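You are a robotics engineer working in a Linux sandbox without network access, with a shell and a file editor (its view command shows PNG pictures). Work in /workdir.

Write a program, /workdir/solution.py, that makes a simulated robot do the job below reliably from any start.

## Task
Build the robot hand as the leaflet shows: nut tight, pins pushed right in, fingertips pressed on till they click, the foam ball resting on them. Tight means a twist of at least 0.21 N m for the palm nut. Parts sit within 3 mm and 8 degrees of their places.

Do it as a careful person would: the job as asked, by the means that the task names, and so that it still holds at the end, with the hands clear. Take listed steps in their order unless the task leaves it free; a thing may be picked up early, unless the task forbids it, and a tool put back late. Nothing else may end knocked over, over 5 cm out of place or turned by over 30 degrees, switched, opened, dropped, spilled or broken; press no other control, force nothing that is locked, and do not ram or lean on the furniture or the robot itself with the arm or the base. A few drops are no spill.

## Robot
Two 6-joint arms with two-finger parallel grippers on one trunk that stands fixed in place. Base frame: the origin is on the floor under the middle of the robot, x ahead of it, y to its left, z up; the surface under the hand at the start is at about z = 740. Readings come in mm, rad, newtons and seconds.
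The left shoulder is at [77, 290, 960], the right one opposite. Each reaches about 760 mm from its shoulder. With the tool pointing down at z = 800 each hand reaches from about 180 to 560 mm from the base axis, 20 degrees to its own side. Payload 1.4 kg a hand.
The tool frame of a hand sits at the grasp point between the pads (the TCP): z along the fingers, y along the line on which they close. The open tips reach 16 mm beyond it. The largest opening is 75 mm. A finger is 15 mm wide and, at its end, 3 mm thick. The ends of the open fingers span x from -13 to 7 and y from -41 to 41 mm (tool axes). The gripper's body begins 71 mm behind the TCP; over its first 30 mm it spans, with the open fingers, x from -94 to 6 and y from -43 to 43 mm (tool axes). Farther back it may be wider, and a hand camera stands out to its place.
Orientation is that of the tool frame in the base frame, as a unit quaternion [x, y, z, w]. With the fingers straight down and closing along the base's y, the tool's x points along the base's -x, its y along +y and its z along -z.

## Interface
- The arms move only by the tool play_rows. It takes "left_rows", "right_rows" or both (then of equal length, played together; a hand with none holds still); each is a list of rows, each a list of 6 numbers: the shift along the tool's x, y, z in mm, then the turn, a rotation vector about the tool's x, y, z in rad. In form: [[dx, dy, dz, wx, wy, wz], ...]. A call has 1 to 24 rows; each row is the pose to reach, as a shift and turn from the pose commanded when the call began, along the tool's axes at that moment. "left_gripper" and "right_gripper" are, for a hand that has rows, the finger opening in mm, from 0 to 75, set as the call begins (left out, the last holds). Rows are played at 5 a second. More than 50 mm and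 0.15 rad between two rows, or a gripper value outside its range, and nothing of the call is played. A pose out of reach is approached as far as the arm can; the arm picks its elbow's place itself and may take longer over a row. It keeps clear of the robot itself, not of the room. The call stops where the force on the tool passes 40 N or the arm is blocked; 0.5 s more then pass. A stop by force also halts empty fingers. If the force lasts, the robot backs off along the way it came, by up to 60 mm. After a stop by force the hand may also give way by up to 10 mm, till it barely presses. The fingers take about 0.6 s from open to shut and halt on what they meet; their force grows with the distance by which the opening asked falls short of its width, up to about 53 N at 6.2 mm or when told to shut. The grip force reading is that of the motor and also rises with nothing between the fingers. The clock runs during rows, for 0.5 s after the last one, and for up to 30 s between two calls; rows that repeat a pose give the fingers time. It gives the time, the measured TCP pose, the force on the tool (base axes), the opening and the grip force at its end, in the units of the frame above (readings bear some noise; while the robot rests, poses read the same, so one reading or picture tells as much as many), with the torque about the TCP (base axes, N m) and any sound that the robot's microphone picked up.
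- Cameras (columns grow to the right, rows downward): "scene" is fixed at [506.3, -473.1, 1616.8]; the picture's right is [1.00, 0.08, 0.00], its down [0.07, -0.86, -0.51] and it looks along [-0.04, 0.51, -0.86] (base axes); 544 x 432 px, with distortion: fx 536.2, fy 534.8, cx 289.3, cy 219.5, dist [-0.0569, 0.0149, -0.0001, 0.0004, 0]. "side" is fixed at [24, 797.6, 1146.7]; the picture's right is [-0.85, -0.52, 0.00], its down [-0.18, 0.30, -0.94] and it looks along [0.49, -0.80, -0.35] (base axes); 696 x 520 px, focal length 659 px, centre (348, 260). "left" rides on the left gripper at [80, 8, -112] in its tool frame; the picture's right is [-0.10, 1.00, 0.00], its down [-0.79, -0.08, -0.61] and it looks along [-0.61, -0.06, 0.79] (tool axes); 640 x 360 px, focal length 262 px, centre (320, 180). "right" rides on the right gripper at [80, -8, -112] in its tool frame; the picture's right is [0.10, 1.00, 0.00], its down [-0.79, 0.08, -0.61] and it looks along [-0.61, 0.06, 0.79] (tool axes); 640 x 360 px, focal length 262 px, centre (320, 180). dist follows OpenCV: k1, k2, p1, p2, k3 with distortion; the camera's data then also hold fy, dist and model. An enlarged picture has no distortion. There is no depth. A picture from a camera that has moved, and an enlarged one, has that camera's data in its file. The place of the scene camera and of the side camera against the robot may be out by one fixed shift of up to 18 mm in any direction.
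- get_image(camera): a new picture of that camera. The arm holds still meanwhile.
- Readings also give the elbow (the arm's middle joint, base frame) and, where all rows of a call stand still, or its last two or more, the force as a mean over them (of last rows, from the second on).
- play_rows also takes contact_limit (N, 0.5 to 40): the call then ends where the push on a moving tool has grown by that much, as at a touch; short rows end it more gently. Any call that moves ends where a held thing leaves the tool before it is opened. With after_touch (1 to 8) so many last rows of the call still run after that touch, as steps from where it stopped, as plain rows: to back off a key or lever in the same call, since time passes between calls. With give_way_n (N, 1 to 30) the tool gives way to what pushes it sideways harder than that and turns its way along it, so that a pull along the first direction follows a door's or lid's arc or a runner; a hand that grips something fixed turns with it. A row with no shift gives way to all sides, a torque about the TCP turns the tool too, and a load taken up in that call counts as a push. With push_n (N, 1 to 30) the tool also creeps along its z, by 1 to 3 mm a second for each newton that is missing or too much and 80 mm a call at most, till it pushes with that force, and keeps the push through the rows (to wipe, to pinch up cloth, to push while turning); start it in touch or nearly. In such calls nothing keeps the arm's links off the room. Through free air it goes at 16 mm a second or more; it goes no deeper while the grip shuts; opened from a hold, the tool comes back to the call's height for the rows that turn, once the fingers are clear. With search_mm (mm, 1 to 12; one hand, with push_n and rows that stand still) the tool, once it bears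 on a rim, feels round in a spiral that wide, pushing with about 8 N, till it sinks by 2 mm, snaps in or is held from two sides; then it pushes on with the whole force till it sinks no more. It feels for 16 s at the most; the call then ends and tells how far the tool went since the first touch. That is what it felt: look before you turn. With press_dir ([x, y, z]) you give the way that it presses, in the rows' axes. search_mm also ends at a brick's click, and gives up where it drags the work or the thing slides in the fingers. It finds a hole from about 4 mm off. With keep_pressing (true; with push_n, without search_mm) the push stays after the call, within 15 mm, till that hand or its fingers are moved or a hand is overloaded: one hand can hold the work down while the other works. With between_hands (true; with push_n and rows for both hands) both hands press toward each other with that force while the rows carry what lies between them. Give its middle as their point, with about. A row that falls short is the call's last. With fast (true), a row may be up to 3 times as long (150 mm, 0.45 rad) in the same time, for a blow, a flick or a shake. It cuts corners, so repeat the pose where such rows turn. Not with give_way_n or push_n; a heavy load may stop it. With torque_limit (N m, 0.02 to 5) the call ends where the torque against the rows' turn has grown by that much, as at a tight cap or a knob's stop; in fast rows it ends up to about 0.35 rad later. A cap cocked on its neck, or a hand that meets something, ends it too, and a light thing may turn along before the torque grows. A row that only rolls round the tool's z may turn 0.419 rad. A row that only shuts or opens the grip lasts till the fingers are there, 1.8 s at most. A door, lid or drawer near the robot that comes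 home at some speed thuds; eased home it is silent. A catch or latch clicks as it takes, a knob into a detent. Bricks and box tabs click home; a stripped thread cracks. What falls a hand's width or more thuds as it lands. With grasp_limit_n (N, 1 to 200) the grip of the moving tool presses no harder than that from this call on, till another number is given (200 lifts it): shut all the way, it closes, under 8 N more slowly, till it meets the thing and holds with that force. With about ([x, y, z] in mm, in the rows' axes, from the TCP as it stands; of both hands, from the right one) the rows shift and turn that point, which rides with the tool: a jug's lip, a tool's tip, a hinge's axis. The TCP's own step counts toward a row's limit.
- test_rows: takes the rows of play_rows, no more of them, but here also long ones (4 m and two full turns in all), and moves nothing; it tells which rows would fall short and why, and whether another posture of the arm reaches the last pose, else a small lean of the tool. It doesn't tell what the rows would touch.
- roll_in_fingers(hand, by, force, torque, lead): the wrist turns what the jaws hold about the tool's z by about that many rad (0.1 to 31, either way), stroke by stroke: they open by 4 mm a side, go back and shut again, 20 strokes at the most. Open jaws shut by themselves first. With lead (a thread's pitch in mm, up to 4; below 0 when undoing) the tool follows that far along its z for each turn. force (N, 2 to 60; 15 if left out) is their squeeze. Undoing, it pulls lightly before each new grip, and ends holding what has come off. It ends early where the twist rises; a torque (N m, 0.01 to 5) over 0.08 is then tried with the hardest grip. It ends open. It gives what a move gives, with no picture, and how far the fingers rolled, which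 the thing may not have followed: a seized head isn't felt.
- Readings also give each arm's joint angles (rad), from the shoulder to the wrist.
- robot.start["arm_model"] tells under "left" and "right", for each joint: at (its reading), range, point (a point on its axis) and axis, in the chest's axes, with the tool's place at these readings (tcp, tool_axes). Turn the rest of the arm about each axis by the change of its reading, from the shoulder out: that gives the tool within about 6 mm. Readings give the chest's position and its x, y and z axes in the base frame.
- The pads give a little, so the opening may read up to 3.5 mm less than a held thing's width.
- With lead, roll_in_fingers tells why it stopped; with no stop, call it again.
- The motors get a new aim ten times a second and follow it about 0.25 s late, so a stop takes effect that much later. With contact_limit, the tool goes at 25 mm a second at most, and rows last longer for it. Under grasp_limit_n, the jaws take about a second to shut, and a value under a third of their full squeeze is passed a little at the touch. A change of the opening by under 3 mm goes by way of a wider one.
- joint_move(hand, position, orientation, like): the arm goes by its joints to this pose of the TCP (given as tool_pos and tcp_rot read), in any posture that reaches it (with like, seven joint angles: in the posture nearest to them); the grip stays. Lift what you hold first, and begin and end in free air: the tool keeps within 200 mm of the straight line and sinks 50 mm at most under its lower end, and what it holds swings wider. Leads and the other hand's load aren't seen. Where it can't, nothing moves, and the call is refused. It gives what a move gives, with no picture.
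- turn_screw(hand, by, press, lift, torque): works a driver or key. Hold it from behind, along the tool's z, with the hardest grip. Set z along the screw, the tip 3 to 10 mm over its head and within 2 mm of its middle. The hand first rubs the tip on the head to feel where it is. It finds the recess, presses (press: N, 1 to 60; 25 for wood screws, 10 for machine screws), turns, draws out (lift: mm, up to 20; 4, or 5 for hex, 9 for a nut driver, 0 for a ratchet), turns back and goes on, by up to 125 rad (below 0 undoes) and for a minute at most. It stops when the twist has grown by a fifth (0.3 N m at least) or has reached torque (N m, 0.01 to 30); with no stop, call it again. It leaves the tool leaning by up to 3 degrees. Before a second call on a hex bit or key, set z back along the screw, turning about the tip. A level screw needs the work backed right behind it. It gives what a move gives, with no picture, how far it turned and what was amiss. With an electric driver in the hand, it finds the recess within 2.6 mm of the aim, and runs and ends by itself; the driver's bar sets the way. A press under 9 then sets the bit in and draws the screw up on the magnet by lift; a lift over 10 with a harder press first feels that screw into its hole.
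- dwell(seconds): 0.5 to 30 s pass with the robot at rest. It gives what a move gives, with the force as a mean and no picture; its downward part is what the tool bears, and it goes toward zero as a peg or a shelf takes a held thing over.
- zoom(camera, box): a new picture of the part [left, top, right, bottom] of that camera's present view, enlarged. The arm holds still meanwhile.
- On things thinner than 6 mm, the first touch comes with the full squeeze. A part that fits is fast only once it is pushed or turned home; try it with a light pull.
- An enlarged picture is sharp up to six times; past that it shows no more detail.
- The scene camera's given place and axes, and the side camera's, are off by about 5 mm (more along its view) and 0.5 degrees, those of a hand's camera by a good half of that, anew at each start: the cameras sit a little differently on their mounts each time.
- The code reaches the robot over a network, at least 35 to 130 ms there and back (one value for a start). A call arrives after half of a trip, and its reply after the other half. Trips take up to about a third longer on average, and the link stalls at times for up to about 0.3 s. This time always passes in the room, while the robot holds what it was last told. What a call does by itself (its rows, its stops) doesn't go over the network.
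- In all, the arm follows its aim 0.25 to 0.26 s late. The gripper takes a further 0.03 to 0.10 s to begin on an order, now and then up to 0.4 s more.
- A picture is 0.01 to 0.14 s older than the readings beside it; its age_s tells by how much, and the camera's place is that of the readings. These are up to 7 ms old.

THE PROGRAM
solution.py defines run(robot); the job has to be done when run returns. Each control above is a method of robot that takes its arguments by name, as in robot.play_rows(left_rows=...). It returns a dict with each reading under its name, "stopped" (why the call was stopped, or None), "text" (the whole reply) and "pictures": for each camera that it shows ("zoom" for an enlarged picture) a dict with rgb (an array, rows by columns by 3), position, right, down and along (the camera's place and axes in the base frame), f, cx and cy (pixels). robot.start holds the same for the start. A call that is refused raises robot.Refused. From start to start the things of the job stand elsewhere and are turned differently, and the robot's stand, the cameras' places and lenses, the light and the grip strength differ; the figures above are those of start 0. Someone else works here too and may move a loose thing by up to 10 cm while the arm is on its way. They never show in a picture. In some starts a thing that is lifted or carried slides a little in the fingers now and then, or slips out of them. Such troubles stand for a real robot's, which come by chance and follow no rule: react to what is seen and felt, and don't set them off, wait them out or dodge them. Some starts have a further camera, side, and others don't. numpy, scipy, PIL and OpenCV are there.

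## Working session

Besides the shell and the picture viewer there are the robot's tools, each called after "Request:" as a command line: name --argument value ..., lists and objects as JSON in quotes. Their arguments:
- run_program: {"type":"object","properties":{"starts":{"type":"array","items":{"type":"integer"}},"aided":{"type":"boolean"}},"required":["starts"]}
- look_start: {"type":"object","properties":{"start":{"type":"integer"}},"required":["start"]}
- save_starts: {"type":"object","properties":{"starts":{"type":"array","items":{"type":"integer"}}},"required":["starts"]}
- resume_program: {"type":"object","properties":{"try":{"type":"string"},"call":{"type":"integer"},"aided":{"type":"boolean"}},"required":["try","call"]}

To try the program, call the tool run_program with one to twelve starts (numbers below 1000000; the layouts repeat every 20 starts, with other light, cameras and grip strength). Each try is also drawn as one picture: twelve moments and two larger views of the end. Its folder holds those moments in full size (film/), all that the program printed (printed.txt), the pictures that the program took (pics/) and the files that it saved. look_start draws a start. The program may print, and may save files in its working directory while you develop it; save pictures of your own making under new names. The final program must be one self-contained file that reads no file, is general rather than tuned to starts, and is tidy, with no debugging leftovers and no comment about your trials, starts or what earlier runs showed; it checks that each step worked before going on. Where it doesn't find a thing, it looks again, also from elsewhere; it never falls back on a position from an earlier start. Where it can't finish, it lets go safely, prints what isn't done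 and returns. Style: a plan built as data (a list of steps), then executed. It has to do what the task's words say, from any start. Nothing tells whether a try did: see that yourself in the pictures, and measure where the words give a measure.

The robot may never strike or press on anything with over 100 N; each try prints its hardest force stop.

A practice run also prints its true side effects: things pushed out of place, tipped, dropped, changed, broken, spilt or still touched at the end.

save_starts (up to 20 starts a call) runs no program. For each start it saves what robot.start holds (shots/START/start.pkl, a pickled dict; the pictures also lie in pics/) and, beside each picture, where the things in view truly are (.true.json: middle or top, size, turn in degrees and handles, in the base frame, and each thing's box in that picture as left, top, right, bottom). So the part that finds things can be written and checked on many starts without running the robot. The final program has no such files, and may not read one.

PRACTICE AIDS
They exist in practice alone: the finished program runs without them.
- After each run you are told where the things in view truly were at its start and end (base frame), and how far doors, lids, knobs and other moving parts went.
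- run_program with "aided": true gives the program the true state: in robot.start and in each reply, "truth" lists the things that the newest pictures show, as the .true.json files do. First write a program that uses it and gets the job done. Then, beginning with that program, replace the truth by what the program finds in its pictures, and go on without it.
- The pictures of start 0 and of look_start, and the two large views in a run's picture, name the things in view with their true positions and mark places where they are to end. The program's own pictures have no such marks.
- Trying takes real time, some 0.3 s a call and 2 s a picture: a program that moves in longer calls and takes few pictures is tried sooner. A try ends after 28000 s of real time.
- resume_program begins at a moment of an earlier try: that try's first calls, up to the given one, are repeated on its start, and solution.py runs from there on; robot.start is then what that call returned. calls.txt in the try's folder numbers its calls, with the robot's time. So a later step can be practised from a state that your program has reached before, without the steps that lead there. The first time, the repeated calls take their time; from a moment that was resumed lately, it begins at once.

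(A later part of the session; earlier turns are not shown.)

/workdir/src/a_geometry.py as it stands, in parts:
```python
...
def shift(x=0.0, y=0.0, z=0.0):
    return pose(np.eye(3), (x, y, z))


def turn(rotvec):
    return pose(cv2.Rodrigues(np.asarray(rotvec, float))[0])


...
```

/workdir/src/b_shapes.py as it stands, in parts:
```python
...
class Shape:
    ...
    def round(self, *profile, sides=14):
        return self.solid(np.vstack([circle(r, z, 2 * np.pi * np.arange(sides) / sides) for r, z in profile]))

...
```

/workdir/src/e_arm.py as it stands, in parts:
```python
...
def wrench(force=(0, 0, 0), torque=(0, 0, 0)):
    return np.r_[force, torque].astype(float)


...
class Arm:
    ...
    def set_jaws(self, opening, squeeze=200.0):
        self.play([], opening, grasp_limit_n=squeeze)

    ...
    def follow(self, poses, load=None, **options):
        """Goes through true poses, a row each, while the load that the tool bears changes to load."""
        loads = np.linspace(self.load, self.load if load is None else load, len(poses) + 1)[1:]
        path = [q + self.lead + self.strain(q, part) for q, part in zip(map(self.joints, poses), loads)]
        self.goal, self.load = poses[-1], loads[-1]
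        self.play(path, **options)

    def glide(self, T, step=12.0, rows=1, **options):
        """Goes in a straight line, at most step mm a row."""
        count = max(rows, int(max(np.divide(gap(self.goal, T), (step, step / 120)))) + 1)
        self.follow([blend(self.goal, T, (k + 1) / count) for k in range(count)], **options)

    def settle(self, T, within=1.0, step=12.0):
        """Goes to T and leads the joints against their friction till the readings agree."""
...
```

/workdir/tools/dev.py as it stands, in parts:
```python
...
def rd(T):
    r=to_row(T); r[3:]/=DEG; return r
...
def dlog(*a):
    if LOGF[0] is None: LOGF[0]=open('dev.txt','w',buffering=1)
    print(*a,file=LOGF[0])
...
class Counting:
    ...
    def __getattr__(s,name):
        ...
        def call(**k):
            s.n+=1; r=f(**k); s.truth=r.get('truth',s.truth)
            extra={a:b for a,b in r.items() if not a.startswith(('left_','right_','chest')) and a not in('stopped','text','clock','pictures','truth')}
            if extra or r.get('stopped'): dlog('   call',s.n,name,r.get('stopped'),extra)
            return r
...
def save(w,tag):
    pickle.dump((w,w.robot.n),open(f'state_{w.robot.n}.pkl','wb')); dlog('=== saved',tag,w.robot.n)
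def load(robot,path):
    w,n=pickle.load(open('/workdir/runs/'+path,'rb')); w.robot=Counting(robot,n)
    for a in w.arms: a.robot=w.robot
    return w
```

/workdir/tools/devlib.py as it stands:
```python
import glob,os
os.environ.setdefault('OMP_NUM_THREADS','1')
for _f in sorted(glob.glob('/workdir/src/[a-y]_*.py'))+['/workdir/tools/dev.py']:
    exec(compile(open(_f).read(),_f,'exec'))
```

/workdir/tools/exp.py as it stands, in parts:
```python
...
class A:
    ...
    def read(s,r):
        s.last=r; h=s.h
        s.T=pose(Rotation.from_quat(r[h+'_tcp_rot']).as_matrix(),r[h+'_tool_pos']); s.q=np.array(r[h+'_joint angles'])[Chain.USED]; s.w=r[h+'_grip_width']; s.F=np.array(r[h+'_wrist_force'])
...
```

```bash
cd /workdir; for s in 4 14; do grep -A100 'saved motors' runs/009_start$s/dev.txt | cut -c1-140;  grep call runs/009_start$s/dev.txt; done
```

```text
=== saved motors 96
palm plate left 0.0016563321880103453 0.16281154315028568 [ 53.    0.   25.9  -0.   -0.  -90. ]
   call 97 play_rows None {"left joints allow a turn about the tool's z of": [1.92, -2.269]}
   call 98 zoom None {'1.53 times; it has an f, cx and cy of its own': ''}
  fit 48 t=116 l palm plate s=0.83 n=452 d=[ 1.5 -0.3  0.5] r=[-0.1 -0.5 -0.2] z=0.5 tilt=[-0.5  0.1]
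   call 99 play_rows None {"left joints allow a turn about the tool's z of": [1.92, -2.269]}
   call 100 play_rows None {"left joints allow a turn about the tool's z of": [1.745, -2.269]}
   call 101 zoom None {'1.48 times; it has an f, cx and cy of its own': ''}
  fit 49 t=118 l palm plate s=0.78 n=411 d=[-0.9 -2.1  0.1] r=[-0.2  0.2 -0.2] z=0.6 tilt=[-0.4  0.3]
   call 102 play_rows None {"left joints allow a turn about the tool's z of": [1.745, -2.269]}
   call 103 play_rows None {"left joints allow a turn about the tool's z of": [1.92, -2.269]}
   call 104 play_rows None {"left joints allow a turn about the tool's z of": [1.92, -2.269]}
   call 105 play_rows None {"left joints allow a turn about the tool's z of": [1.92, -2.269]}
   call 106 play_rows None {"left joints allow a turn about the tool's z of": [1.92, -2.269]}
   call 107 play_rows None {"left joints allow a turn about the tool's z of": [1.92, -2.269]}
width 27.7
   call 108 play_rows None {"left joints allow a turn about the tool's z of": [2.269, -1.92]}
   call 109 zoom None {'1.60 times; it has an f, cx and cy of its own': ''}
  fit 50 t=128 l palm plate* s=0.73 n=424 d=[ 0.6 -0.5 -0.2] r=[ 0.1 -0.1  0.2] z=123.2 tilt=[ 0.5 -0.5]
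  fit 51 t=128 l wrist base s=0.62 n=319 d=[ 1.3 -1.4 -1.5] r=[ 0.1 -0.2  0. ] z=-0.1 tilt=[ 0.2 -0.2]
   call 110 play_rows None {"left joints allow a turn about the tool's z of": [2.269, -1.92]}
   call 111 play_rows None {"left joints allow a turn about the tool's z of": [2.269, -1.92]}
   call 112 zoom None {'1.80 times; it has an f, cx and cy of its own': ''}
  fit 52 t=131 l palm plate* s=0.72 n=416 d=[ 0.3 -0.1 -0.1] r=[ 0.  -0.1  0.1] z=98.5 tilt=[-0.1 -0.3]
  fit 53 t=131 l wrist base s=0.62 n=230 d=[-0.   0.4  0.3] r=[0.1 0.  0. ] z=0.2 tilt=[ 0.2 -0.4]
before [ 0.6 -0.8 26.2] [0.6, -0.7, -0.9] [0.11, -0.02, 0.01] 27.7
   call 113 play_rows None {"left joints allow a turn about the tool's z of": [2.269, -1.92]}
17 [ 0.3 -0.4 19. ] [0.8, 1.3, -1.6] [0.08, -0.02, 0.01] 27.7
   call 114 play_rows None {"left joints allow a turn about the tool's z of": [2.269, -1.92]}
7.5 [0.3 0.1 9.1] [0.5, 0.4, -0.4] [0.08, 0.0, 0.0] 27.7
   call 115 play_rows None {"left joints allow a turn about the tool's z of": [2.269, -1.92]}
-2 [-0.  -0.3  0.7] [0.0, 0.8, 0.5] [-0.11, -0.06, -0.01] 27.7
   call 116 play_rows None {"left joints allow a turn about the tool's z of": [2.269, -1.92]}
F3 [ 0.4  0.3 -0.1] [-0.4, 1.1, 4.1] [-0.31, -0.04, -0.03] 27.7
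   call 117 play_rows None {"left joints allow a turn about the tool's z of": [2.269, -1.92]}
   call 118 play_rows None {"left joints allow a turn about the tool's z of": [2.269, -1.92]}
   call 119 play_rows None {"left joints allow a turn about the tool's z of": [2.269, -1.92]}
   call 120 zoom None {'1.75 times; it has an f, cx and cy of its own': ''}
  fit 54 t=140 l wrist base s=0.62 n=176 d=[0.2 1.1 0.5] r=[-0.  -0.2  0.1] z=0.7 tilt=[-0.  -0.3]
  fit 55 t=140 l palm plate s=0.77 n=430 d=[ 0.1 -0.2 -0.3] r=[-0.6 -0.1 -0.1] z=72.4 tilt=[-0.1  0.3]
=== saved plate 120
palm nut left 0.0007674249466838733 0.48059896169799404 [ 0.   0.  17.9  0.   0.   0. ]
   call 121 play_rows None {"left joints allow a turn about the tool's z of": [2.094, -1.92]}
   call 122 zoom None {'3.66 times; it has an f, cx and cy of its own': ''}
  fit 56 t=143 l palm nut s=0.76 n=177 d=[ 2.1  0.3 -0.5] r=[-0.2  0.3 -1.1] z=-0.5 tilt=[0.3 0.2]
   call 123 play_rows None {"left joints allow a turn about the tool's z of": [2.094, -1.92]}
   call 124 play_rows None {"left joints allow a turn about the tool's z of": [2.094, -1.92]}
   call 125 zoom None {'5.14 times; it has an f, cx and cy of its own': ''}
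  fit 57 t=145 l palm nut s=0.74 n=178 d=[-0.1  0.2  0.5] r=[-0.2 -1.  -9. ] z=0.0 tilt=[-0.6  0.4]
   call 126 play_rows None {"left joints allow a turn about the tool's z of": [1.92, -2.094]}
   call 127 play_rows None {"left joints allow a turn about the tool's z of": [1.92, -2.094]}
   call 128 play_rows None {"left joints allow a turn about the tool's z of": [1.92, -2.094]}
   call 129 play_rows None {"left joints allow a turn about the tool's z of": [1.92, -2.094]}
   call 130 play_rows None {"left joints allow a turn about the tool's z of": [1.92, -2.094]}
   call 131 play_rows None {"left joints allow a turn about the tool's z of": [1.92, -2.094]}
width 26.2
   call 132 play_rows None {"left joints allow a turn about the tool's z of": [2.269, -1.92]}
   call 133 zoom None {'2.15 times; it has an f, cx and cy of its own': ''}
  fit 58 t=154 l palm nut* s=0.75 n=125 d=[ 0.7 -0.5 -1.6] r=[-0.2 -0.6 -0. ] z=117.7 tilt=[-0.  -0.2]
  fit 59 t=154 l palm plate s=0.74 n=363 d=[ 0.4 -1.  -0.3] r=[-0.6 -0.3 -0.2] z=72.4 tilt=[-0.4  0.2]
   call 134 play_rows None {"left joints allow a turn about the tool's z of": [2.269, -1.92]}
   call 135 zoom None {'2.56 times; it has an f, cx and cy of its own': ''}
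  fit 60 t=155 l palm nut* s=0.75 n=124 d=[ 0.4 -0.1 -0.3] r=[-0.   0.2  0. ] z=99.1 tilt=[-0.3  0.1]
  fit 61 t=155 l palm plate s=0.72 n=340 d=[ 0.1  0.2 -0.5] r=[-0.1  0.  -0. ] z=71.9 tilt=[-0.3  0.4]
before [ 0.1 -0.2 20. ] [1.0, -0.1, 0.1] [0.02, 0.01, -0.06] 26.2
   call 136 play_rows None {"left joints allow a turn about the tool's z of": [2.269, -1.92]}
14 [ 1.5  0.6 15.5] [-1.0, -0.5, 0.2] [-0.02, -0.01, 0.05] 26.2
   call 137 play_rows None {"left joints allow a turn about the tool's z of": [2.269, -1.92]}
11 [ 0.3 -0.2 13.2] [-0.2, -0.9, -0.3] [0.0, 0.02, 0.01] 26.2
   call 138 play_rows None {"left joints allow a turn about the tool's z of": [2.269, -1.92]}
8 [ 0.3  1.3 11.8] [-2.0, -0.6, -0.3] [0.0, 0.03, -0.04] 26.2
=== saved nut 138
   call 1 play_rows None {"left joints allow a turn about the tool's z of": [2.793, -1.571]}
   call 2 zoom None {'2.95 times; it has an f, cx and cy of its own': ''}
   call 3 play_rows None {"left joints allow a turn about the tool's z of": [2.793, -1.571]}
   call 4 zoom None {'2.95 times; it has an f, cx and cy of its own': ''}
   call 5 play_rows None {"left joints allow a turn about the tool's z of": [2.793, -1.571]}
   call 6 zoom None {'2.95 times; it has an f, cx and cy of its own': ''}
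   call 7 play_rows None {'right hand out of reach, approached as far as the arm can': 'row 15 (row 15: joint 4 at its end (1 is at the shoulder); short by 35.0 mm and 0.122 rad)', "right joints allow a turn about the tool's z of": [0.524, -0.873]}
   call 8 play_rows None {"left joints allow a turn about the tool's z of": [2.094, -2.094]}
   call 9 zoom None {'1.53 times; it has an f, cx and cy of its own': ''}
   call 10 play_rows None {"left joints allow a turn about the tool's z of": [0.698, -3.491]}
   call 11 zoom None {'1.82 times; it has an f, cx and cy of its own': ''}
   call 12 play_rows None {"left joints allow a turn about the tool's z of": [0.873, -2.269]}
   call 13 zoom None {'1.77 times; it has an f, cx and cy of its own': ''}
   call 14 play_rows None {"left joints allow a turn about the tool's z of": [2.269, -2.094]}
   call 15 zoom None {'1.77 times; it has an f, cx and cy of its own': ''}
   call 16 play_rows None {"left joints allow a turn about the tool's z of": [2.618, -1.745]}
   call 17 zoom None {'1.77 times; it has an f, cx and cy of its own': ''}
   call 18 play_rows None {"left joints allow a turn about the tool's z of": [3.665, -0.524]}
   call 19 zoom None {'1.77 times; it has an f, cx and cy of its own': ''}
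   call 20 play_rows None {"left joints allow a turn about the tool's z of": [2.269, -1.92]}
   call 21 zoom None {'2.01 times; it has an f, cx and cy of its own': ''}
   call 22 play_rows None {"left joints allow a turn about the tool's z of": [2.269, -2.094]}
   call 23 zoom None {'2.77 times; it has an f, cx and cy of its own': ''}
   call 24 play_rows None {"left joints allow a turn about the tool's z of": [2.094, -2.094]}
   call 25 zoom None {'3.33 times; it has an f, cx and cy of its own': ''}
   call 26 play_rows None {"left joints allow a turn about the tool's z of": [2.094, -2.094]}
   call 27 play_rows None {"left joints allow a turn about the tool's z of": [2.094, -2.094]}
   call 28 play_rows None {"left joints allow a turn about the tool's z of": [2.094, -2.094]}
   call 29 play_rows None {"left joints allow a turn about the tool's z of": [2.094, -2.094]}
   call 30 play_rows None {"left joints allow a turn about the tool's z of": [2.793, -1.396]}
   call 31 zoom None {'1.68 times; it has an f, cx and cy of its own': ''}
   call 32 play_rows None {"left joints allow a turn about the tool's z of": [2.793, -1.396]}
   call 33 play_rows None {"left joints allow a turn about the tool's z of": [2.793, -1.396]}
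   call 34 play_rows None {"left joints allow a turn about the tool's z of": [2.793, -1.396]}
   call 35 play_rows None {"left joints allow a turn about the tool's z of": [2.793, -1.396]}
   call 36 zoom None {'1.99 times; it has an f, cx and cy of its own': ''}
   call 37 play_rows None {"left joints allow a turn about the tool's z of": [2.793, -1.396]}
   call 38 play_rows None {"left joints allow a turn about the tool's z of": [2.793, -1.396]}
   call 39 play_rows None {"left joints allow a turn about the tool's z of": [2.793, -1.396]}
   call 40 play_rows None {"left joints allow a turn about the tool's z of": [2.793, -1.396]}
   call 41 play_rows None {"left joints allow a turn about the tool's z of": [2.793, -1.396]}
   call 42 play_rows None {"left joints allow a turn about the tool's z of": [2.793, -1.396]}
   call 43 play_rows None {"left joints allow a turn about the tool's z of": [2.793, -1.396]}
   call 44 zoom None {'2.71 times; it has an f, cx and cy of its own': ''}
   call 45 play_rows None {"left joints allow a turn about the tool's z of": [2.094, -2.094]}
   call 46 zoom None {'2.78 times; it has an f, cx and cy of its own': ''}
   call 47 play_rows None {"left joints allow a turn about the tool's z of": [2.094, -2.094]}
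   call 48 zoom None {'3.33 times; it has an f, cx and cy of its own': ''}
   call 49 play_rows None {"left joints allow a turn about the tool's z of": [2.094, -2.094]}
   call 50 play_rows None {"left joints allow a turn about the tool's z of": [2.094, -2.094]}
   call 51 play_rows None {"left joints allow a turn about the tool's z of": [2.094, -2.094]}
   call 52 play_rows None {"left joints allow a turn about the tool's z of": [2.094, -2.094]}
   call 53 play_rows None {"left joints allow a turn about the tool's z of": [2.269, -1.92]}
   call 54 zoom None {'1.67 times; it has an f, cx and cy of its own': ''}
   call 55 play_rows None {"left joints allow a turn about the tool's z of": [2.269, -1.92]}
   call 56 play_rows None {"left joints allow a turn about the tool's z of": [2.269, -1.92]}
   call 57 play_rows None {"left joints allow a turn about the tool's z of": [2.269, -1.92]}
   call 58 zoom None {'1.97 times; it has an f, cx and cy of its own': ''}
   call 59 play_rows None {"left joints allow a turn about the tool's z of": [2.269, -1.92]}
   call 60 play_rows None {"left joints allow a turn about the tool's z of": [2.269, -1.92]}
   call 61 play_rows None {"left joints allow a turn about the tool's z of": [2.269, -1.92]}
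   call 62 play_rows None {"left joints allow a turn about the tool's z of": [2.269, -1.92]}
   call 63 play_rows None {"left joints allow a turn about the tool's z of": [2.269, -1.92]}
   call 64 play_rows None {"left joints allow a turn about the tool's z of": [2.269, -1.92]}
   call 65 play_rows None {"left joints allow a turn about the tool's z of": [2.269, -1.92]}
   call 66 zoom None {'2.70 times; it has an f, cx and cy of its own': ''}
   call 67 play_rows None {"left joints allow a turn about the tool's z of": [0.175, 0.0]}
   call 68 zoom None {'2.92 times; it has an f, cx and cy of its own': ''}
   call 69 get_image None {'taken': ''}
   call 70 play_rows None {"left joints allow a turn about the tool's z of": [0.175, 0.0]}
   call 71 zoom None {'2.92 times; it has an f, cx and cy of its own': ''}
   call 72 get_image None {'taken': ''}
   call 73 play_rows None {"left joints allow a turn about the tool's z of": [0.175, 0.0]}
   call 74 zoom None {'2.92 times; it has an f, cx and cy of its own': ''}
   call 75 play_rows None {"left joints allow a turn about the tool's z of": [0.175, -0.175]}
   call 76 play_rows None {"left joints allow a turn about the tool's z of": [0.175, -0.175]}
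   call 77 zoom None {'3.33 times; it has an f, cx and cy of its own': ''}
   call 78 play_rows None {"left joints allow a turn about the tool's z of": [0.175, -0.349]}
   call 79 play_rows None {"left joints allow a turn about the tool's z of": [0.175, -0.349]}
   call 80 play_rows None {"left joints allow a turn about the tool's z of": [0.175, -0.349]}
   call 81 play_rows None {"left joints allow a turn about the tool's z of": [0.175, -0.349]}
   call 82 play_rows None {"left joints allow a turn about the tool's z of": [0.175, -0.175]}
   call 83 play_rows None {"left joints allow a turn about the tool's z of": [1.92, -2.269]}
   call 84 play_rows None {"left joints allow a turn about the tool's z of": [3.491, -0.698]}
   call 85 zoom None {'1.73 times; it has an f, cx and cy of its own': ''}
   call 86 play_rows None {"left joints allow a turn about the tool's z of": [3.491, -0.698]}
   call 87 play_rows None {"left joints allow a turn about the tool's z of": [3.491, -0.698]}
   call 88 zoom None {'1.97 times; it has an f, cx and cy of its own': ''}
   call 89 play_rows None {"left joints allow a turn about the tool's z of": [3.491, -0.698]}
   call 90 play_rows None {"left joints allow a turn about the tool's z of": [3.491, -0.698]}
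   call 91 play_rows None {"left joints allow a turn about the tool's z of": [3.491, -0.698]}
   call 92 play_rows None {"left joints allow a turn about the tool's z of": [3.491, -0.698]}
   call 93 play_rows None {"left joints allow a turn about the tool's z of": [3.491, -0.698]}
   call 94 play_rows None {"left joints allow a turn about the tool's z of": [3.491, -0.698]}
   call 95 play_rows None {"left joints allow a turn about the tool's z of": [3.491, -0.698]}
   call 96 zoom None {'2.78 times; it has an f, cx and cy of its own': ''}
   call 97 play_rows None {"left joints allow a turn about the tool's z of": [1.92, -2.269]}
   call 98 zoom None {'1.53 times; it has an f, cx and cy of its own': ''}
   call 99 play_rows None {"left joints allow a turn about the tool's z of": [1.92, -2.269]}
   call 100 play_rows None {"left joints allow a turn about the tool's z of": [1.745, -2.269]}
   call 101 zoom None {'1.48 times; it has an f, cx and cy of its own': ''}
< truncated lines 175-264 >
...all 129 play_rows None {"left joints allow a turn about the tool's z of": [2.094, -2.094]}
width 26.7
   call 130 play_rows None {"left joints allow a turn about the tool's z of": [2.094, -2.094]}
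   call 131 zoom None {'2.12 times; it has an f, cx and cy of its own': ''}
  fit 60 t=152 l palm nut* s=0.71 n=129 d=[ 1.1 -0.9 -0.1] r=[0.7 1.1 0. ] z=121.3 tilt=[ 1.3 -1.1]
  fit 61 t=152 l palm plate s=0.71 n=366 d=[ 0.2 -0.6 -0.4] r=[-0.7 -0.1 -0.7] z=72.5 tilt=[-0.3  0.3]
   call 132 play_rows None {"left joints allow a turn about the tool's z of": [2.094, -2.094]}
   call 133 play_rows None {"left joints allow a turn about the tool's z of": [2.094, -2.094]}
   call 134 play_rows None {"left joints allow a turn about the tool's z of": [2.094, -2.094]}
   call 135 play_rows None {"left joints allow a turn about the tool's z of": [2.094, -2.094]}
   call 136 zoom None {'2.60 times; it has an f, cx and cy of its own': ''}
  fit 62 t=156 l palm nut* s=0.73 n=129 d=[ 0.   0.3 -0.3] r=[0.2 0.1 0. ] z=97.4 tilt=[ 0. -0.]
  fit 63 t=156 l palm plate s=0.71 n=333 d=[ 0.2  1.4 -0.2] r=[-0.1  0.   0.2] z=72.3 tilt=[-0.2  0.4]
   call 137 play_rows None {"left joints allow a turn about the tool's z of": [2.094, -2.094]}
   call 138 play_rows None {"left joints allow a turn about the tool's z of": [2.094, -2.094]}
   call 139 zoom None {'2.55 times; it has an f, cx and cy of its own': ''}
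  fit 64 t=158 l palm nut* s=0.74 n=128 d=[0.3 0.1 0.1] r=[-0.1  0.   0. ] z=99.0 tilt=[-0.3  0.3]
  fit 65 t=158 l palm plate s=0.71 n=341 d=[0.5 0.  0.2] r=[-0.  -0.1  0. ] z=72.5 tilt=[-0.4  0.4]
before [-0.5 -0.5 19.3] [0.3, -0.2, -0.3] [0.05, 0.01, 0.0] 26.7
   call 140 play_rows None {"left joints allow a turn about the tool's z of": [2.094, -2.094]}
14 [ 0.9 -0.6 17.6] [1.9, 0.5, 1.1] [0.03, 0.02, 0.0] 26.7
   call 141 play_rows None {"left joints allow a turn about the tool's z of": [2.094, -2.094]}
11 [ 1.  -0.5 15. ] [-0.1, -0.3, -0.8] [0.02, -0.01, -0.01] 26.7
   call 142 play_rows None {"left joints allow a turn about the tool's z of": [2.094, -2.094]}
8 [ 1.1 -0.6 12.6] [0.4, -0.6, -0.2] [0.01, 0.02, 0.01] 26.7
=== saved nut 142
   call 1 play_rows None {"left joints allow a turn about the tool's z of": [2.269, -1.92]}
   call 2 zoom None {'2.95 times; it has an f, cx and cy of its own': ''}
   call 3 play_rows None {"left joints allow a turn about the tool's z of": [2.269, -1.92]}
   call 4 zoom None {'2.95 times; it has an f, cx and cy of its own': ''}
   call 5 play_rows None {"left joints allow a turn about the tool's z of": [2.269, -1.92]}
   call 6 zoom None {'2.95 times; it has an f, cx and cy of its own': ''}
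   call 7 play_rows None {'right hand out of reach, approached as far as the arm can': 'row 12 (row 12: joint 4 at its end (1 is at the shoulder); short by 23.0 mm and 0.07 rad)', "right joints allow a turn about the tool's z of": [0.524, -1.222]}
   call 8 play_rows None {"left joints allow a turn about the tool's z of": [2.094, -2.094]}
   call 9 zoom None {'1.53 times; it has an f, cx and cy of its own': ''}
   call 10 play_rows None {"left joints allow a turn about the tool's z of": [0.524, -3.665]}
   call 11 zoom None {'1.84 times; it has an f, cx and cy of its own': ''}
   call 12 play_rows None {"left joints allow a turn about the tool's z of": [1.745, -2.443]}
   call 13 zoom None {'1.76 times; it has an f, cx and cy of its own': ''}
   call 14 play_rows None {"left joints allow a turn about the tool's z of": [2.094, -2.094]}
   call 15 zoom None {'1.76 times; it has an f, cx and cy of its own': ''}
   call 16 play_rows None {"left joints allow a turn about the tool's z of": [2.443, -1.745]}
   call 17 zoom None {'1.76 times; it has an f, cx and cy of its own': ''}
   call 18 play_rows None {"left joints allow a turn about the tool's z of": [3.491, -0.524]}
   call 19 zoom None {'1.76 times; it has an f, cx and cy of its own': ''}
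   call 20 play_rows None {"left joints allow a turn about the tool's z of": [2.094, -2.094]}
   call 21 zoom None {'1.95 times; it has an f, cx and cy of its own': ''}
   call 22 play_rows None {"left joints allow a turn about the tool's z of": [2.094, -2.094]}
   call 23 zoom None {'2.78 times; it has an f, cx and cy of its own': ''}
   call 24 play_rows None {"left joints allow a turn about the tool's z of": [2.094, -2.094]}
   call 25 zoom None {'3.35 times; it has an f, cx and cy of its own': ''}
   call 26 play_rows None {"left joints allow a turn about the tool's z of": [2.094, -2.094]}
   call 27 play_rows None {"left joints allow a turn about the tool's z of": [2.094, -2.094]}
   call 28 play_rows None {"left joints allow a turn about the tool's z of": [2.094, -2.094]}
   call 29 play_rows None {"left joints allow a turn about the tool's z of": [2.094, -2.094]}
   call 30 play_rows None {"left joints allow a turn about the tool's z of": [2.618, -1.571]}
   call 31 zoom None {'1.68 times; it has an f, cx and cy of its own': ''}
   call 32 play_rows None {"left joints allow a turn about the tool's z of": [2.618, -1.571]}
   call 33 play_rows None {"left joints allow a turn about the tool's z of": [2.618, -1.571]}
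   call 34 play_rows None {"left joints allow a turn about the tool's z of": [2.618, -1.571]}
   call 35 play_rows None {"left joints allow a turn about the tool's z of": [2.618, -1.571]}
   call 36 zoom None {'1.98 times; it has an f, cx and cy of its own': ''}
   call 37 play_rows None {"left joints allow a turn about the tool's z of": [2.618, -1.571]}
   call 38 play_rows None {"left joints allow a turn about the tool's z of": [2.618, -1.571]}
   call 39 zoom None {'1.99 times; it has an f, cx and cy of its own': ''}
   call 40 play_rows None {"left joints allow a turn about the tool's z of": [2.618, -1.571]}
   call 41 play_rows None {"left joints allow a turn about the tool's z of": [2.618, -1.571]}
   call 42 play_rows None {"left joints allow a turn about the tool's z of": [2.618, -1.571]}
   call 43 play_rows None {"left joints allow a turn about the tool's z of": [2.618, -1.571]}
   call 44 play_rows None {"left joints allow a turn about the tool's z of": [2.618, -1.571]}
   call 45 play_rows None {"left joints allow a turn about the tool's z of": [2.618, -1.571]}
   call 46 play_rows None {"left joints allow a turn about the tool's z of": [2.618, -1.571]}
   call 47 zoom None {'2.73 times; it has an f, cx and cy of its own': ''}
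   call 48 play_rows None {"left joints allow a turn about the tool's z of": [2.094, -1.92]}
   call 49 zoom None {'2.77 times; it has an f, cx and cy of its own': ''}
   call 50 play_rows None {"left joints allow a turn about the tool's z of": [2.269, -1.92]}
   call 51 play_rows None {"left joints allow a turn about the tool's z of": [2.269, -1.92]}
   call 52 zoom None {'3.33 times; it has an f, cx and cy of its own': ''}
   call 53 play_rows None {"left joints allow a turn about the tool's z of": [2.269, -1.92]}
   call 54 play_rows None {"left joints allow a turn about the tool's z of": [2.269, -1.92]}
   call 55 play_rows None {"left joints allow a turn about the tool's z of": [2.269, -1.92]}
   call 56 play_rows None {"left joints allow a turn about the tool's z of": [2.094, -2.094]}
   call 57 zoom None {'1.67 times; it has an f, cx and cy of its own': ''}
   call 58 play_rows None {"left joints allow a turn about the tool's z of": [2.094, -2.094]}
   call 59 play_rows None {"left joints allow a turn about the tool's z of": [2.094, -2.094]}
   call 60 play_rows None {"left joints allow a turn about the tool's z of": [2.094, -2.094]}
   call 61 zoom None {'1.99 times; it has an f, cx and cy of its own': ''}
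   call 62 play_rows None {"left joints allow a turn about the tool's z of": [2.094, -2.094]}
   call 63 play_rows None {"left joints allow a turn about the tool's z of": [2.094, -2.094]}
   call 64 play_rows None {"left joints allow a turn about the tool's z of": [2.094, -2.094]}
   call 65 play_rows None {"left joints allow a turn about the tool's z of": [2.094, -2.094]}
   call 66 zoom None {'1.97 times; it has an f, cx and cy of its own': ''}
   call 67 play_rows None {"left joints allow a turn about the tool's z of": [2.094, -2.094]}
   call 68 play_rows None {"left joints allow a turn about the tool's z of": [2.094, -2.094]}
   call 69 play_rows None {"left joints allow a turn about the tool's z of": [2.094, -2.094]}
   call 70 play_rows None {"left joints allow a turn about the tool's z of": [2.094, -2.094]}
   call 71 play_rows None {"left joints allow a turn about the tool's z of": [2.094, -2.094]}
   call 72 play_rows None {"left joints allow a turn about the tool's z of": [2.094, -2.094]}
   call 73 play_rows None {"left joints allow a turn about the tool's z of": [2.094, -2.094]}
   call 74 zoom None {'2.71 times; it has an f, cx and cy of its own': ''}
   call 75 play_rows None {"left joints allow a turn about the tool's z of": [2.094, -1.92]}
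   call 76 zoom None {'2.81 times; it has an f, cx and cy of its own': ''}
   call 77 play_rows None {"left joints allow a turn about the tool's z of": [2.269, -1.92]}
   call 78 play_rows None {"left joints allow a turn about the tool's z of": [2.269, -1.92]}
   call 79 zoom None {'3.33 times; it has an f, cx and cy of its own': ''}
   call 80 play_rows None {"left joints allow a turn about the tool's z of": [2.269, -1.92]}
   call 81 play_rows None {"left joints allow a turn about the tool's z of": [2.269, -1.92]}
   call 82 play_rows None {"left joints allow a turn about the tool's z of": [2.269, -1.92]}
   call 83 play_rows None {"left joints allow a turn about the tool's z of": [2.269, -1.92]}
   call 84 play_rows None {"left joints allow a turn about the tool's z of": [3.491, -0.698]}
   call 85 zoom None {'1.71 times; it has an f, cx and cy of its own': ''}
   call 86 play_rows None {"left joints allow a turn about the tool's z of": [3.491, -0.698]}
   call 87 play_rows None {"left joints allow a turn about the tool's z of": [3.491, -0.698]}
   call 88 zoom None {'1.97 times; it has an f, cx and cy of its own': ''}
   call 89 play_rows None {"left joints allow a turn about the tool's z of": [3.491, -0.698]}
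   call 90 play_rows None {"left joints allow a turn about the tool's z of": [3.491, -0.698]}
   call 91 play_rows None {"left joints allow a turn about the tool's z of": [3.491, -0.698]}
   call 92 play_rows None {"left joints allow a turn about the tool's z of": [3.491, -0.698]}
   call 93 play_rows None {"left joints allow a turn about the tool's z of": [3.491, -0.698]}
   call 94 play_rows None {"left joints allow a turn about the tool's z of": [3.491, -0.698]}
   call 95 play_rows None {"left joints allow a turn about the tool's z of": [3.491, -0.698]}
   call 96 zoom None {'2.70 times; it has an f, cx and cy of its own': ''}
   call 97 play_rows None {"left joints allow a turn about the tool's z of": [0.524, -0.698]}
   call 98 zoom None {'1.49 times; it has an f, cx and cy of its own': ''}
   call 99 play_rows None {"left joints allow a turn about the tool's z of": [0.873, -0.698]}
   call 100 play_rows None {"left joints allow a turn about the tool's z of": [0.873, -0.698]}
   call 101 zoom None {'1.49 times; it has an f, cx and cy of its own': ''}
   call 102 play_rows None {"left joints allow a turn about the tool's z of": [1.745, -0.698]}
   call 103 play_rows None {"left joints allow a turn about the tool's z of": [1.745, -0.698]}
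   call 104 play_rows None {"left joints allow a turn about the tool's z of": [1.047, -0.698]}
   call 105 play_rows None {"left joints allow a turn about the tool's z of": [1.222, -0.698]}
   call 106 play_rows None {"left joints allow a turn about the tool's z of": [1.222, -0.698]}
   call 107 play_rows None {"left joints allow a turn about the tool's z of": [0.524, -0.698]}
   call 108 play_rows None {"left joints allow a turn about the tool's z of": [2.094, -2.094]}
   call 109 zoom None {'1.59 times; it has an f, cx and cy of its own': ''}
   call 110 play_rows None {"left joints allow a turn about the tool's z of": [2.094, -2.094]}
   call 111 play_rows None {"left joints allow a turn about the tool's z of": [2.094, -2.094]}
   call 112 zoom None {'1.82 times; it has an f, cx and cy of its own': ''}
   call 113 play_rows None {"left joints allow a turn about the tool's z of": [2.094, -2.094]}
   call 114 play_rows None {"left joints allow a turn about the tool's z of": [2.094, -2.094]}
   call 115 play_rows None {"left joints allow a turn about the tool's z of": [2.094, -2.094]}
   call 116 play_rows None {"left joints allow a turn about the tool's z of": [2.094, -2.094]}
   call 117 play_rows None {"left joints allow a turn about the tool's z of": [2.094, -2.094]}
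   call 118 play_rows None {"left joints allow a turn about the tool's z of": [2.094, -2.094]}
   call 119 play_rows None {"left joints allow a turn about the tool's z of": [2.094, -2.094]}
   call 120 zoom None {'1.76 times; it has an f, cx and cy of its own': ''}
   call 121 play_rows None {"left joints allow a turn about the tool's z of": [2.094, -2.094]}
   call 122 zoom None {'3.70 times; it has an f, cx and cy of its own': ''}
   call 123 play_rows None {"left joints allow a turn about the tool's z of": [2.094, -2.094]}
   call 124 play_rows None {"left joints allow a turn about the tool's z of": [2.094, -2.094]}
   call 125 zoom None {'5.20 times; it has an f, cx and cy of its own': ''}
   call 126 play_rows None {"left joints allow a turn about the tool's z of": [2.094, -2.094]}
   call 127 play_rows None {"left joints allow a turn about the tool's z of": [2.094, -2.094]}
   call 128 play_rows None {"left joints allow a turn about the tool's z of": [2.094, -2.094]}
   call 129 play_rows None {"left joints allow a turn about the tool's z of": [2.094, -2.094]}
   call 130 play_rows None {"left joints allow a turn about the tool's z of": [2.094, -2.094]}
   call 131 zoom None {'2.12 times; it has an f, cx and cy of its own': ''}
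   call 132 play_rows None {"left joints allow a turn about the tool's z of": [2.094, -2.094]}
   call 133 play_rows None {"left joints allow a turn about the tool's z of": [2.094, -2.094]}
   call 134 play_rows None {"left joints allow a turn about the tool's z of": [2.094, -2.094]}
   call 135 play_rows None {"left joints allow a turn about the tool's z of": [2.094, -2.094]}
   call 136 zoom None {'2.60 times; it has an f, cx and cy of its own': ''}
   call 137 play_rows None {"left joints allow a turn about the tool's z of": [2.094, -2.094]}
   call 138 play_rows None {"left joints allow a turn about the tool's z of": [2.094, -2.094]}
   call 139 zoom None {'2.55 times; it has an f, cx and cy of its own': ''}
   call 140 play_rows None {"left joints allow a turn about the tool's z of": [2.094, -2.094]}
   call 141 play_rows None {"left joints allow a turn about the tool's z of": [2.094, -2.094]}
   call 142 play_rows None {"left joints allow a turn about the tool's z of": [2.094, -2.094]}
```

```bash
cd /workdir && export OMP_NUM_THREADS=1 && python - <<'E'
p='/workdir/tools/dev.py'; s=open(p).read()
s=s.replace("and a not in('stopped','text','clock','pictures','truth')}","and a not in('stopped','text','clock','pictures','truth','taken') and 'joints allow' not in a and 'of its own' not in a}")
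open(p,'w').write(s)
E
cat > solution.py <<'E'
import sys; sys.path.insert(0,'/workdir/tools')
from put import *
def run(robot):
    w=load(robot,'009_start4/state_138.pkl'); b=w.bench; arm=w.arms[0]; T=w.T; axis=shift(*arm.held.T[:3,3])
    def at(a,h): return shift(z=h)@axis@turn(EZ*a*DEG)@inv(axis)@T
    def sh(tag): dlog(tag,'z',round(arm.T[2,3]-T[2,3],1),'lag',round(rd(inv(arm.T)@arm.goal)[5],1),arm.reply['left_wrist_force'],arm.reply['left_torque'],arm.width)
    arm.glide(at(0,11),rows=3,load=wrench(-EZ*3)); sh('push'); a=0
    for k in range(14):
        h=arm.T[2,3]-T[2,3]
        while a>-90:
            arm.follow([at(x,h-1) for x in np.linspace(a,a-45,7)[1:]],wrench(-EZ*2)); a-=45; sh(f'{k} {a}')
        if rd(inv(arm.T)@arm.goal)[5]>20: break
        arm.follow([arm.T],NO_LOAD); arm.set_jaws(36); h=arm.T[2,3]-T[2,3]
        arm.follow([at(x,h) for x in np.linspace(a,90,25)[1:]]); a=90; arm.settle(at(a,h)); arm.set_jaws(0); sh('regrip'); save(w,'x')
E
```

```text
(no output)
```

Request:
resume_program --try "009_start4" --call 138 --aided true

```text
start 4: the program ran to its end; ended at 390 s after 134 calls; force stops 0; side effects: bh nut is still touched; picture: runs/010_start4/film.png
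truly, at the start (base frame, mm): wrist base middle [353.0, 124.0, 787.0], turned 102.0 degrees; palm plate middle [491.0, 371.0, 755.0], turned 117.0 degrees; finger motor middle [416.0, 241.0, 764.0], turned 164.0 degrees; robot finger middle [562.0, -21.0, 795.0], turned 11.0 degrees; knuckle pin middle [320.0, 9.0, 748.0], turned -76.0 degrees; finger motor middle [296.0, 371.0, 764.0], turned -61.0 degrees; robot finger middle [573.0, -80.0, 795.0], turned 11.0 degrees; knuckle pin middle [379.0, -36.0, 748.0], turned -89.0 degrees; finger motor middle [612.0, 396.0, 764.0], turned -89.0 degrees; robot finger middle [584.0, -139.0, 795.0], turned 11.0 degrees; knuckle pin middle [345.0, -98.0, 748.0], turned -94.0 degrees; small foam ball middle [479.0, -163.0, 765.0], turned 101.0 degrees; fingertip middle [475.0, 87.0, 750.0], turned 110.0 degrees; fingertip middle [456.0, -17.0, 750.0], turned -66.0 degrees; fingertip middle [492.0, -77.0, 750.0], turned 79.0 degrees; palm nut middle [507.0, 184.0, 747.0], turned 173.0 degrees
truly, at the end (base frame, mm): wrist base middle [356.0, 131.0, 787.0], turned -20.0 degrees; palm plate middle [359.0, 141.0, 827.0], turned -20.0 degrees; finger motor middle [333.0, 127.0, 794.0], turned 24.0 degrees; robot finger middle [562.0, -21.0, 795.0], turned 11.0 degrees; knuckle pin middle [320.0, 9.0, 748.0], turned -76.0 degrees; finger motor middle [363.0, 153.0, 794.0], turned 165.0 degrees; robot finger middle [573.0, -80.0, 795.0], turned 11.0 degrees; knuckle pin middle [379.0, -36.0, 748.0], turned -89.0 degrees; finger motor middle [370.0, 114.0, 794.0], turned -44.0 degrees; robot finger middle [584.0, -139.0, 795.0], turned 11.0 degrees; knuckle pin middle [345.0, -98.0, 748.0], turned -94.0 degrees; small foam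 ball middle [479.0, -163.0, 765.0], turned 101.0 degrees; fingertip middle [475.0, 87.0, 750.0], turned 110.0 degrees; fingertip middle [456.0, -17.0, 750.0], turned -66.0 degrees; fingertip middle [492.0, -77.0, 750.0], turned 79.0 degrees; palm nut middle [356.0, 131.0, 827.0], turned -5.0 degrees
```

```bash
cd /workdir; cut -c1-200 runs/010*/dev.txt | head -70
```

```text
push z 8.5 lag 0.1 [0.7, 0.1, 1.9] [-0.17, 0.24, 0.01] 26.2
0 -45 z 8.1 lag 0.8 [-2.2, -0.3, 2.2] [0.02, -0.3, 0.04] 26.2
0 -90 z 7.7 lag 0.7 [1.2, -1.1, 3.6] [0.08, 0.02, 0.06] 26.2
regrip z 7.8 lag 0.2 [-0.4, -1.7, 0.1] [0.14, 0.25, -0.02] 26.2
=== saved x 148
1 45 z 7.0 lag 0.9 [-3.5, 0.0, 0.5] [-0.01, -0.15, 0.03] 26.2
1 0 z 7.0 lag 1.0 [-3.3, 1.4, 0.8] [-0.09, -0.12, 0.04] 26.2
1 -45 z 7.2 lag 1.2 [1.3, -1.2, 2.0] [0.15, 0.05, 0.06] 26.2
1 -90 z 7.0 lag 0.8 [0.7, -0.5, 0.2] [-0.01, -0.04, 0.06] 26.2
regrip z 6.9 lag -0.0 [1.4, -2.0, -0.1] [0.05, 0.1, -0.03] 26.2
=== saved x 159
2 45 z 6.3 lag 1.0 [-0.9, -1.5, 0.8] [0.11, -0.11, 0.05] 26.2
2 0 z 6.1 lag 0.9 [-1.2, 0.3, 2.8] [-0.29, -0.01, 0.03] 26.2
2 -45 z 5.9 lag 1.1 [-1.1, 0.9, 2.0] [0.02, 0.2, 0.03] 26.2
2 -90 z 5.8 lag 1.1 [-0.2, 0.7, 1.9] [-0.16, -0.23, 0.05] 26.2
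regrip z 6.7 lag -0.1 [-0.3, -0.2, 0.1] [0.0, -0.01, -0.04] 26.5
=== saved x 168
3 45 z 6.2 lag 0.9 [-0.2, -0.8, 0.0] [0.14, -0.03, 0.04] 26.5
3 0 z 5.7 lag 1.0 [-2.8, 0.9, 0.6] [0.04, -0.06, 0.07] 26.5
3 -45 z 5.7 lag 1.1 [-0.7, 1.1, -0.5] [-0.12, -0.17, 0.06] 26.5
3 -90 z 5.6 lag 1.1 [0.2, -0.4, 3.6] [0.05, -0.07, 0.02] 26.2
regrip z 5.6 lag -0.0 [0.6, -0.8, 0.5] [0.22, 0.12, 0.0] 26.5
=== saved x 177
4 45 z 5.6 lag 1.0 [0.1, -1.9, 0.2] [0.09, 0.0, 0.08] 26.5
4 0 z 5.2 lag 0.8 [-0.7, -1.0, 1.9] [0.12, 0.01, 0.06] 26.5
4 -45 z 5.1 lag 1.0 [0.2, -0.6, 3.5] [0.02, 0.13, 0.06] 26.2
4 -90 z 4.6 lag 1.0 [-1.0, 0.7, 1.9] [-0.04, 0.01, 0.05] 26.2
regrip z 5.8 lag -0.0 [0.9, -0.1, -0.6] [0.13, 0.05, -0.04] 26.5
=== saved x 186
5 45 z 5.4 lag 0.8 [-1.1, -1.6, 2.4] [0.31, 0.01, 0.03] 26.5
5 0 z 5.5 lag 0.8 [-0.4, -0.6, 0.5] [0.09, -0.14, 0.06] 26.5
5 -45 z 5.0 lag 1.1 [0.1, 0.1, 3.3] [-0.13, -0.09, -0.01] 26.5
5 -90 z 4.8 lag 0.9 [-0.2, -0.7, 2.8] [0.08, -0.1, 0.04] 26.5
regrip z 5.2 lag 0.2 [0.8, -1.2, 0.3] [0.08, 0.08, -0.02] 26.5
=== saved x 196
6 45 z 4.6 lag 1.0 [-2.0, -2.0, 0.8] [0.25, -0.08, 0.03] 26.5
6 0 z 4.9 lag 0.8 [0.7, -1.3, -0.4] [-0.01, 0.03, 0.06] 26.5
6 -45 z 4.2 lag 1.0 [-2.4, 0.7, 1.2] [0.1, -0.03, 0.08] 26.5
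6 -90 z 4.4 lag 0.9 [0.0, 0.3, 0.6] [-0.14, -0.12, 0.03] 26.5
regrip z 4.9 lag 0.3 [0.8, 0.0, -0.3] [0.01, 0.05, -0.03] 26.5
=== saved x 207
7 45 z 4.7 lag 1.4 [0.1, -1.5, 3.0] [0.15, -0.09, 0.03] 26.5
7 0 z 4.7 lag 1.5 [-0.3, -0.8, 0.9] [0.17, -0.2, 0.08] 26.5
7 -45 z 4.4 lag 1.2 [-0.8, 1.0, 1.9] [0.05, 0.14, 0.03] 26.5
7 -90 z 4.4 lag 1.2 [2.3, -1.0, 2.5] [0.16, 0.26, 0.01] 26.5
regrip z 5.1 lag 0.2 [-1.3, 0.6, -0.6] [-0.03, -0.03, 0.01] 26.5
=== saved x 217
8 45 z 4.6 lag 0.8 [-1.0, -1.3, 1.0] [0.02, -0.02, 0.03] 26.5
8 0 z 4.5 lag 0.8 [-1.3, -0.2, -0.1] [-0.05, -0.04, 0.05] 26.5
8 -45 z 4.3 lag 1.2 [0.9, -1.4, 1.9] [0.12, 0.02, 0.06] 26.5
8 -90 z 3.8 lag 0.9 [-1.2, 0.4, 0.2] [-0.13, -0.2, 0.06] 26.5
regrip z 4.6 lag 0.1 [0.2, 0.1, -0.2] [0.04, 0.12, -0.01] 26.5
=== saved x 226
9 45 z 4.0 lag 1.1 [-2.1, -0.2, 0.8] [0.07, 0.04, 0.03] 26.5
9 0 z 3.8 lag 0.8 [-1.3, -1.4, 1.2] [0.12, 0.0, 0.03] 26.5
9 -45 z 3.7 lag 1.2 [-0.6, -0.3, 0.0] [-0.02, -0.3, 0.08] 26.5
9 -90 z 3.6 lag 0.7 [1.9, -1.5, 2.6] [0.19, 0.33, 0.03] 26.5
regrip z 3.1 lag 0.1 [0.4, -0.1, 0.2] [-0.06, -0.06, 0.01] 26.5
=== saved x 235
10 45 z 2.2 lag 1.0 [-1.3, -0.9, 0.3] [0.34, -0.04, 0.04] 26.5
10 0 z 2.2 lag 1.2 [-1.0, 0.6, 1.7] [0.12, -0.19, 0.06] 26.5
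10 -45 z 1.8 lag 0.9 [-1.1, 0.2, -0.5] [0.02, -0.17, 0.06] 26.2
10 -90 z 1.7 lag 1.4 [0.7, -1.4, 2.6] [-0.11, -0.2, 0.06] 26.2
regrip z 2.0 lag 0.1 [1.6, -0.4, -0.3] [0.05, 0.15, 0.03] 26.5
=== saved x 244
11 45 z 1.4 lag 1.0 [-0.2, -2.3, -0.2] [0.14, 0.17, 0.04] 26.5
11 0 z 1.5 lag 1.1 [-2.4, 2.1, 0.2] [0.03, -0.22, 0.01] 26.5
11 -45 z 1.1 lag 1.2 [-1.5, 2.0, 0.9] [-0.11, -0.25, 0.06] 26.5
11 -90 z 1.1 lag 1.1 [0.9, -0.6, 2.9] [0.19, 0.13, 0.05] 26.2
regrip z 2.4 lag 0.2 [-0.3, -1.9, 0.0] [0.17, 0.14, -0.02] 26.5
```

```bash
cd /workdir && cut -c1-200 runs/010*/dev.txt | tail -14
```

```text
regrip z 2.4 lag 0.2 [-0.3, -1.9, 0.0] [0.17, 0.14, -0.02] 26.5
=== saved x 253
12 45 z 1.8 lag 0.8 [-2.6, 0.7, 1.4] [-0.05, -0.11, 0.05] 26.5
12 0 z 1.6 lag 1.5 [-3.3, -0.5, 0.4] [0.01, -0.24, 0.13] 26.5
12 -45 z 1.6 lag 4.5 [2.7, -1.1, 0.6] [0.01, 0.17, 0.53] 26.5
12 -90 z 2.0 lag 4.0 [0.2, -3.5, 2.4] [0.14, 0.15, 0.61] 26.7
regrip z 2.9 lag 0.2 [0.0, -1.0, 0.5] [0.06, 0.25, -0.02] 26.9
=== saved x 262
13 45 z 2.5 lag 3.4 [-2.3, 1.2, 0.7] [-0.18, -0.15, 0.34] 26.0
13 0 z 2.4 lag 4.5 [-1.0, -0.4, 0.3] [0.24, -0.05, 0.52] 26.0
13 -45 z 2.3 lag 4.4 [-0.1, -0.8, 0.8] [0.24, -0.03, 0.51] 26.2
13 -90 z 2.4 lag 4.4 [-0.3, -1.4, 4.8] [0.03, 0.17, 0.49] 26.2
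regrip z 2.5 lag -0.0 [0.0, -0.7, -0.2] [0.11, -0.05, 0.05] 26.7
=== saved x 272
```

```bash
cd /workdir && tail -2 runs/010*/calls.txt; cat > solution.py <<'E'
import sys; sys.path.insert(0,'/workdir/tools')
from put import *
def run(robot):
    w=load(robot,'010_start4/state_253.pkl'); b=w.bench; arm=w.arms[0]; T=w.T; axis=shift(*arm.held.T[:3,3])
    def at(a,h): return shift(z=h)@axis@turn(EZ*a*DEG)@inv(axis)@T
    def sh(tag): dlog(tag,'z',round(arm.T[2,3]-T[2,3],1),'lag',round(rd(inv(arm.T)@arm.goal)[5],1),arm.reply['left_wrist_force'][2],arm.reply['left_torque'][2])
    h=arm.T[2,3]-T[2,3]
    arm.follow([at(x,h-1) for x in np.linspace(90,20,12)[1:]],wrench(-EZ*2))
    for a in range(16,-30,-3): arm.follow([at(a,h-1)]); sh(a)
    print(arm.reply['text']); save(w,'tight')
    for F in (8,14,20,26,32):
        arm.follow([at(a,h-1)]*3,wrench(-EZ*F))
        for k in range(3): a-=4; arm.follow([at(a+2,h-1),at(a,h-1)]); sh(f'{F} {a}')
E
```

```text
271 389.4 s play_rows
272 390.4 s play_rows
```

Request:
resume_program --try "010_start4" --call 253 --aided true

```text
start 4: the program ran to its end; ended at 394 s after 37 calls; force stops 0; side effects: bh palm is still touched; bh nut is still touched; picture: runs/011_start4/film.png
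truly, at the start (base frame, mm): wrist base middle [353.0, 124.0, 787.0], turned 102.0 degrees; palm plate middle [491.0, 371.0, 755.0], turned 117.0 degrees; finger motor middle [416.0, 241.0, 764.0], turned 164.0 degrees; robot finger middle [562.0, -21.0, 795.0], turned 11.0 degrees; knuckle pin middle [320.0, 9.0, 748.0], turned -76.0 degrees; finger motor middle [296.0, 371.0, 764.0], turned -61.0 degrees; robot finger middle [573.0, -80.0, 795.0], turned 11.0 degrees; knuckle pin middle [379.0, -36.0, 748.0], turned -89.0 degrees; finger motor middle [612.0, 396.0, 764.0], turned -89.0 degrees; robot finger middle [584.0, -139.0, 795.0], turned 11.0 degrees; knuckle pin middle [345.0, -98.0, 748.0], turned -94.0 degrees; small foam ball middle [479.0, -163.0, 765.0], turned 101.0 degrees; fingertip middle [475.0, 87.0, 750.0], turned 110.0 degrees; fingertip middle [456.0, -17.0, 750.0], turned -66.0 degrees; fingertip middle [492.0, -77.0, 750.0], turned 79.0 degrees; palm nut middle [507.0, 184.0, 747.0], turned 173.0 degrees
truly, at the end (base frame, mm): wrist base middle [353.0, 124.0, 787.0], turned 102.0 degrees; palm plate middle [343.0, 122.0, 827.0], turned 101.0 degrees; finger motor middle [369.0, 107.0, 794.0], turned 146.0 degrees; robot finger middle [562.0, -21.0, 795.0], turned 11.0 degrees; knuckle pin middle [320.0, 9.0, 748.0], turned -76.0 degrees; finger motor middle [331.0, 119.0, 794.0], turned -74.0 degrees; robot finger middle [573.0, -80.0, 795.0], turned 11.0 degrees; knuckle pin middle [379.0, -36.0, 748.0], turned -89.0 degrees; finger motor middle [361.0, 146.0, 794.0], turned 77.0 degrees; robot finger middle [584.0, -139.0, 795.0], turned 11.0 degrees; knuckle pin middle [345.0, -98.0, 748.0], turned -94.0 degrees; small foam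 ball middle [479.0, -163.0, 765.0], turned 101.0 degrees; fingertip middle [475.0, 87.0, 750.0], turned 110.0 degrees; fingertip middle [456.0, -17.0, 750.0], turned -66.0 degrees; fingertip middle [492.0, -77.0, 750.0], turned 79.0 degrees; palm nut middle [353.0, 124.0, 827.0], turned 107.0 degrees
clock: 372.5
left_tool_pos: [344.5, 127.4, 838.0]
left_tcp_rot: [0.427, 0.904, -0.027, -0.007]
left_wrist_force: [-0.5, -1.1, 2.3]
left_torque: [0.11, -0.27, 0.26]
left_grip_width: 26.5
left_gripper_force: 51.9
left_joint angles: [0.56, 0.513, 0.0, 1.754, 0.881, 1.515, -0.323]
left_elbow: [187.1, 220.0, 1190.0]
right_tool_pos: [179.8, -432.2, 1031.2]
right_tcp_rot: [0.483, 0.876, -0.003, 0.007]
right_wrist_force: [-0.1, 1.3, -0.6]
right_torque: [0.0, 0.01, 0.02]
right_grip_width: 75.0
right_gripper_force: 0.2
right_joint angles: [-0.869, -0.185, 0.0, 1.785, 1.525, 1.571, 0.14]
right_elbow: [41.9, -278.0, 1220.2]
left joints allow a turn about the tool's z of: [1.745, -2.443]
chest position: [-0.1, -0.0, 960.0]
chest axes: [[1.0, 0.0, 0.0001], [0.0, 1.0, 0.0], [-0.0001, 0.0, 1.0]]
```

```bash
cd /workdir; cut -c1-200 runs/011*/dev.txt | head -70
```

```text
16 z 1.8 lag 1.2 1.9 0.04
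13 z 1.8 lag 1.1 1.9 0.05
10 z 1.5 lag 1.3 1.1 0.08
7 z 1.7 lag 1.2 2.2 0.08
4 z 1.6 lag 1.5 0.9 0.08
1 z 1.7 lag 1.5 2.2 0.08
-2 z 1.8 lag 1.6 2.5 0.07
-5 z 1.7 lag 1.5 2.4 0.09
-8 z 1.6 lag 1.9 2.3 0.08
-11 z 1.6 lag 2.0 1.8 0.11
-14 z 1.6 lag 2.0 1.7 0.11
-17 z 1.9 lag 2.2 2.1 0.12
-20 z 1.8 lag 2.1 1.1 0.13
-23 z 1.5 lag 2.6 0.7 0.17
-26 z 1.6 lag 2.8 2.1 0.23
-29 z 1.6 lag 3.3 2.3 0.26
=== saved tight 270
8 -33 z 0.8 lag 3.5 8.1 0.33
8 -37 z 0.8 lag 3.8 6.5 0.4
8 -41 z 0.8 lag 4.4 7.7 0.37
14 -45 z -0.1 lag 4.7 10.5 0.51
14 -49 z 0.0 lag 4.8 12.7 0.54
14 -53 z -0.0 lag 5.0 11.5 0.56
20 -57 z -1.0 lag 4.3 18.0 0.46
20 -61 z -1.4 lag 4.5 18.3 0.46
20 -65 z -1.8 lag 3.6 19.0 0.45
26 -69 z -3.4 lag 2.9 22.5 0.4
26 -73 z -4.1 lag 1.9 23.0 0.15
26 -77 z -4.0 lag 2.0 21.2 0.24
32 -81 z -5.9 lag 3.0 27.0 0.32
32 -85 z -5.8 lag 3.0 25.8 0.41
32 -89 z -5.9 lag 3.0 27.7 0.21
```

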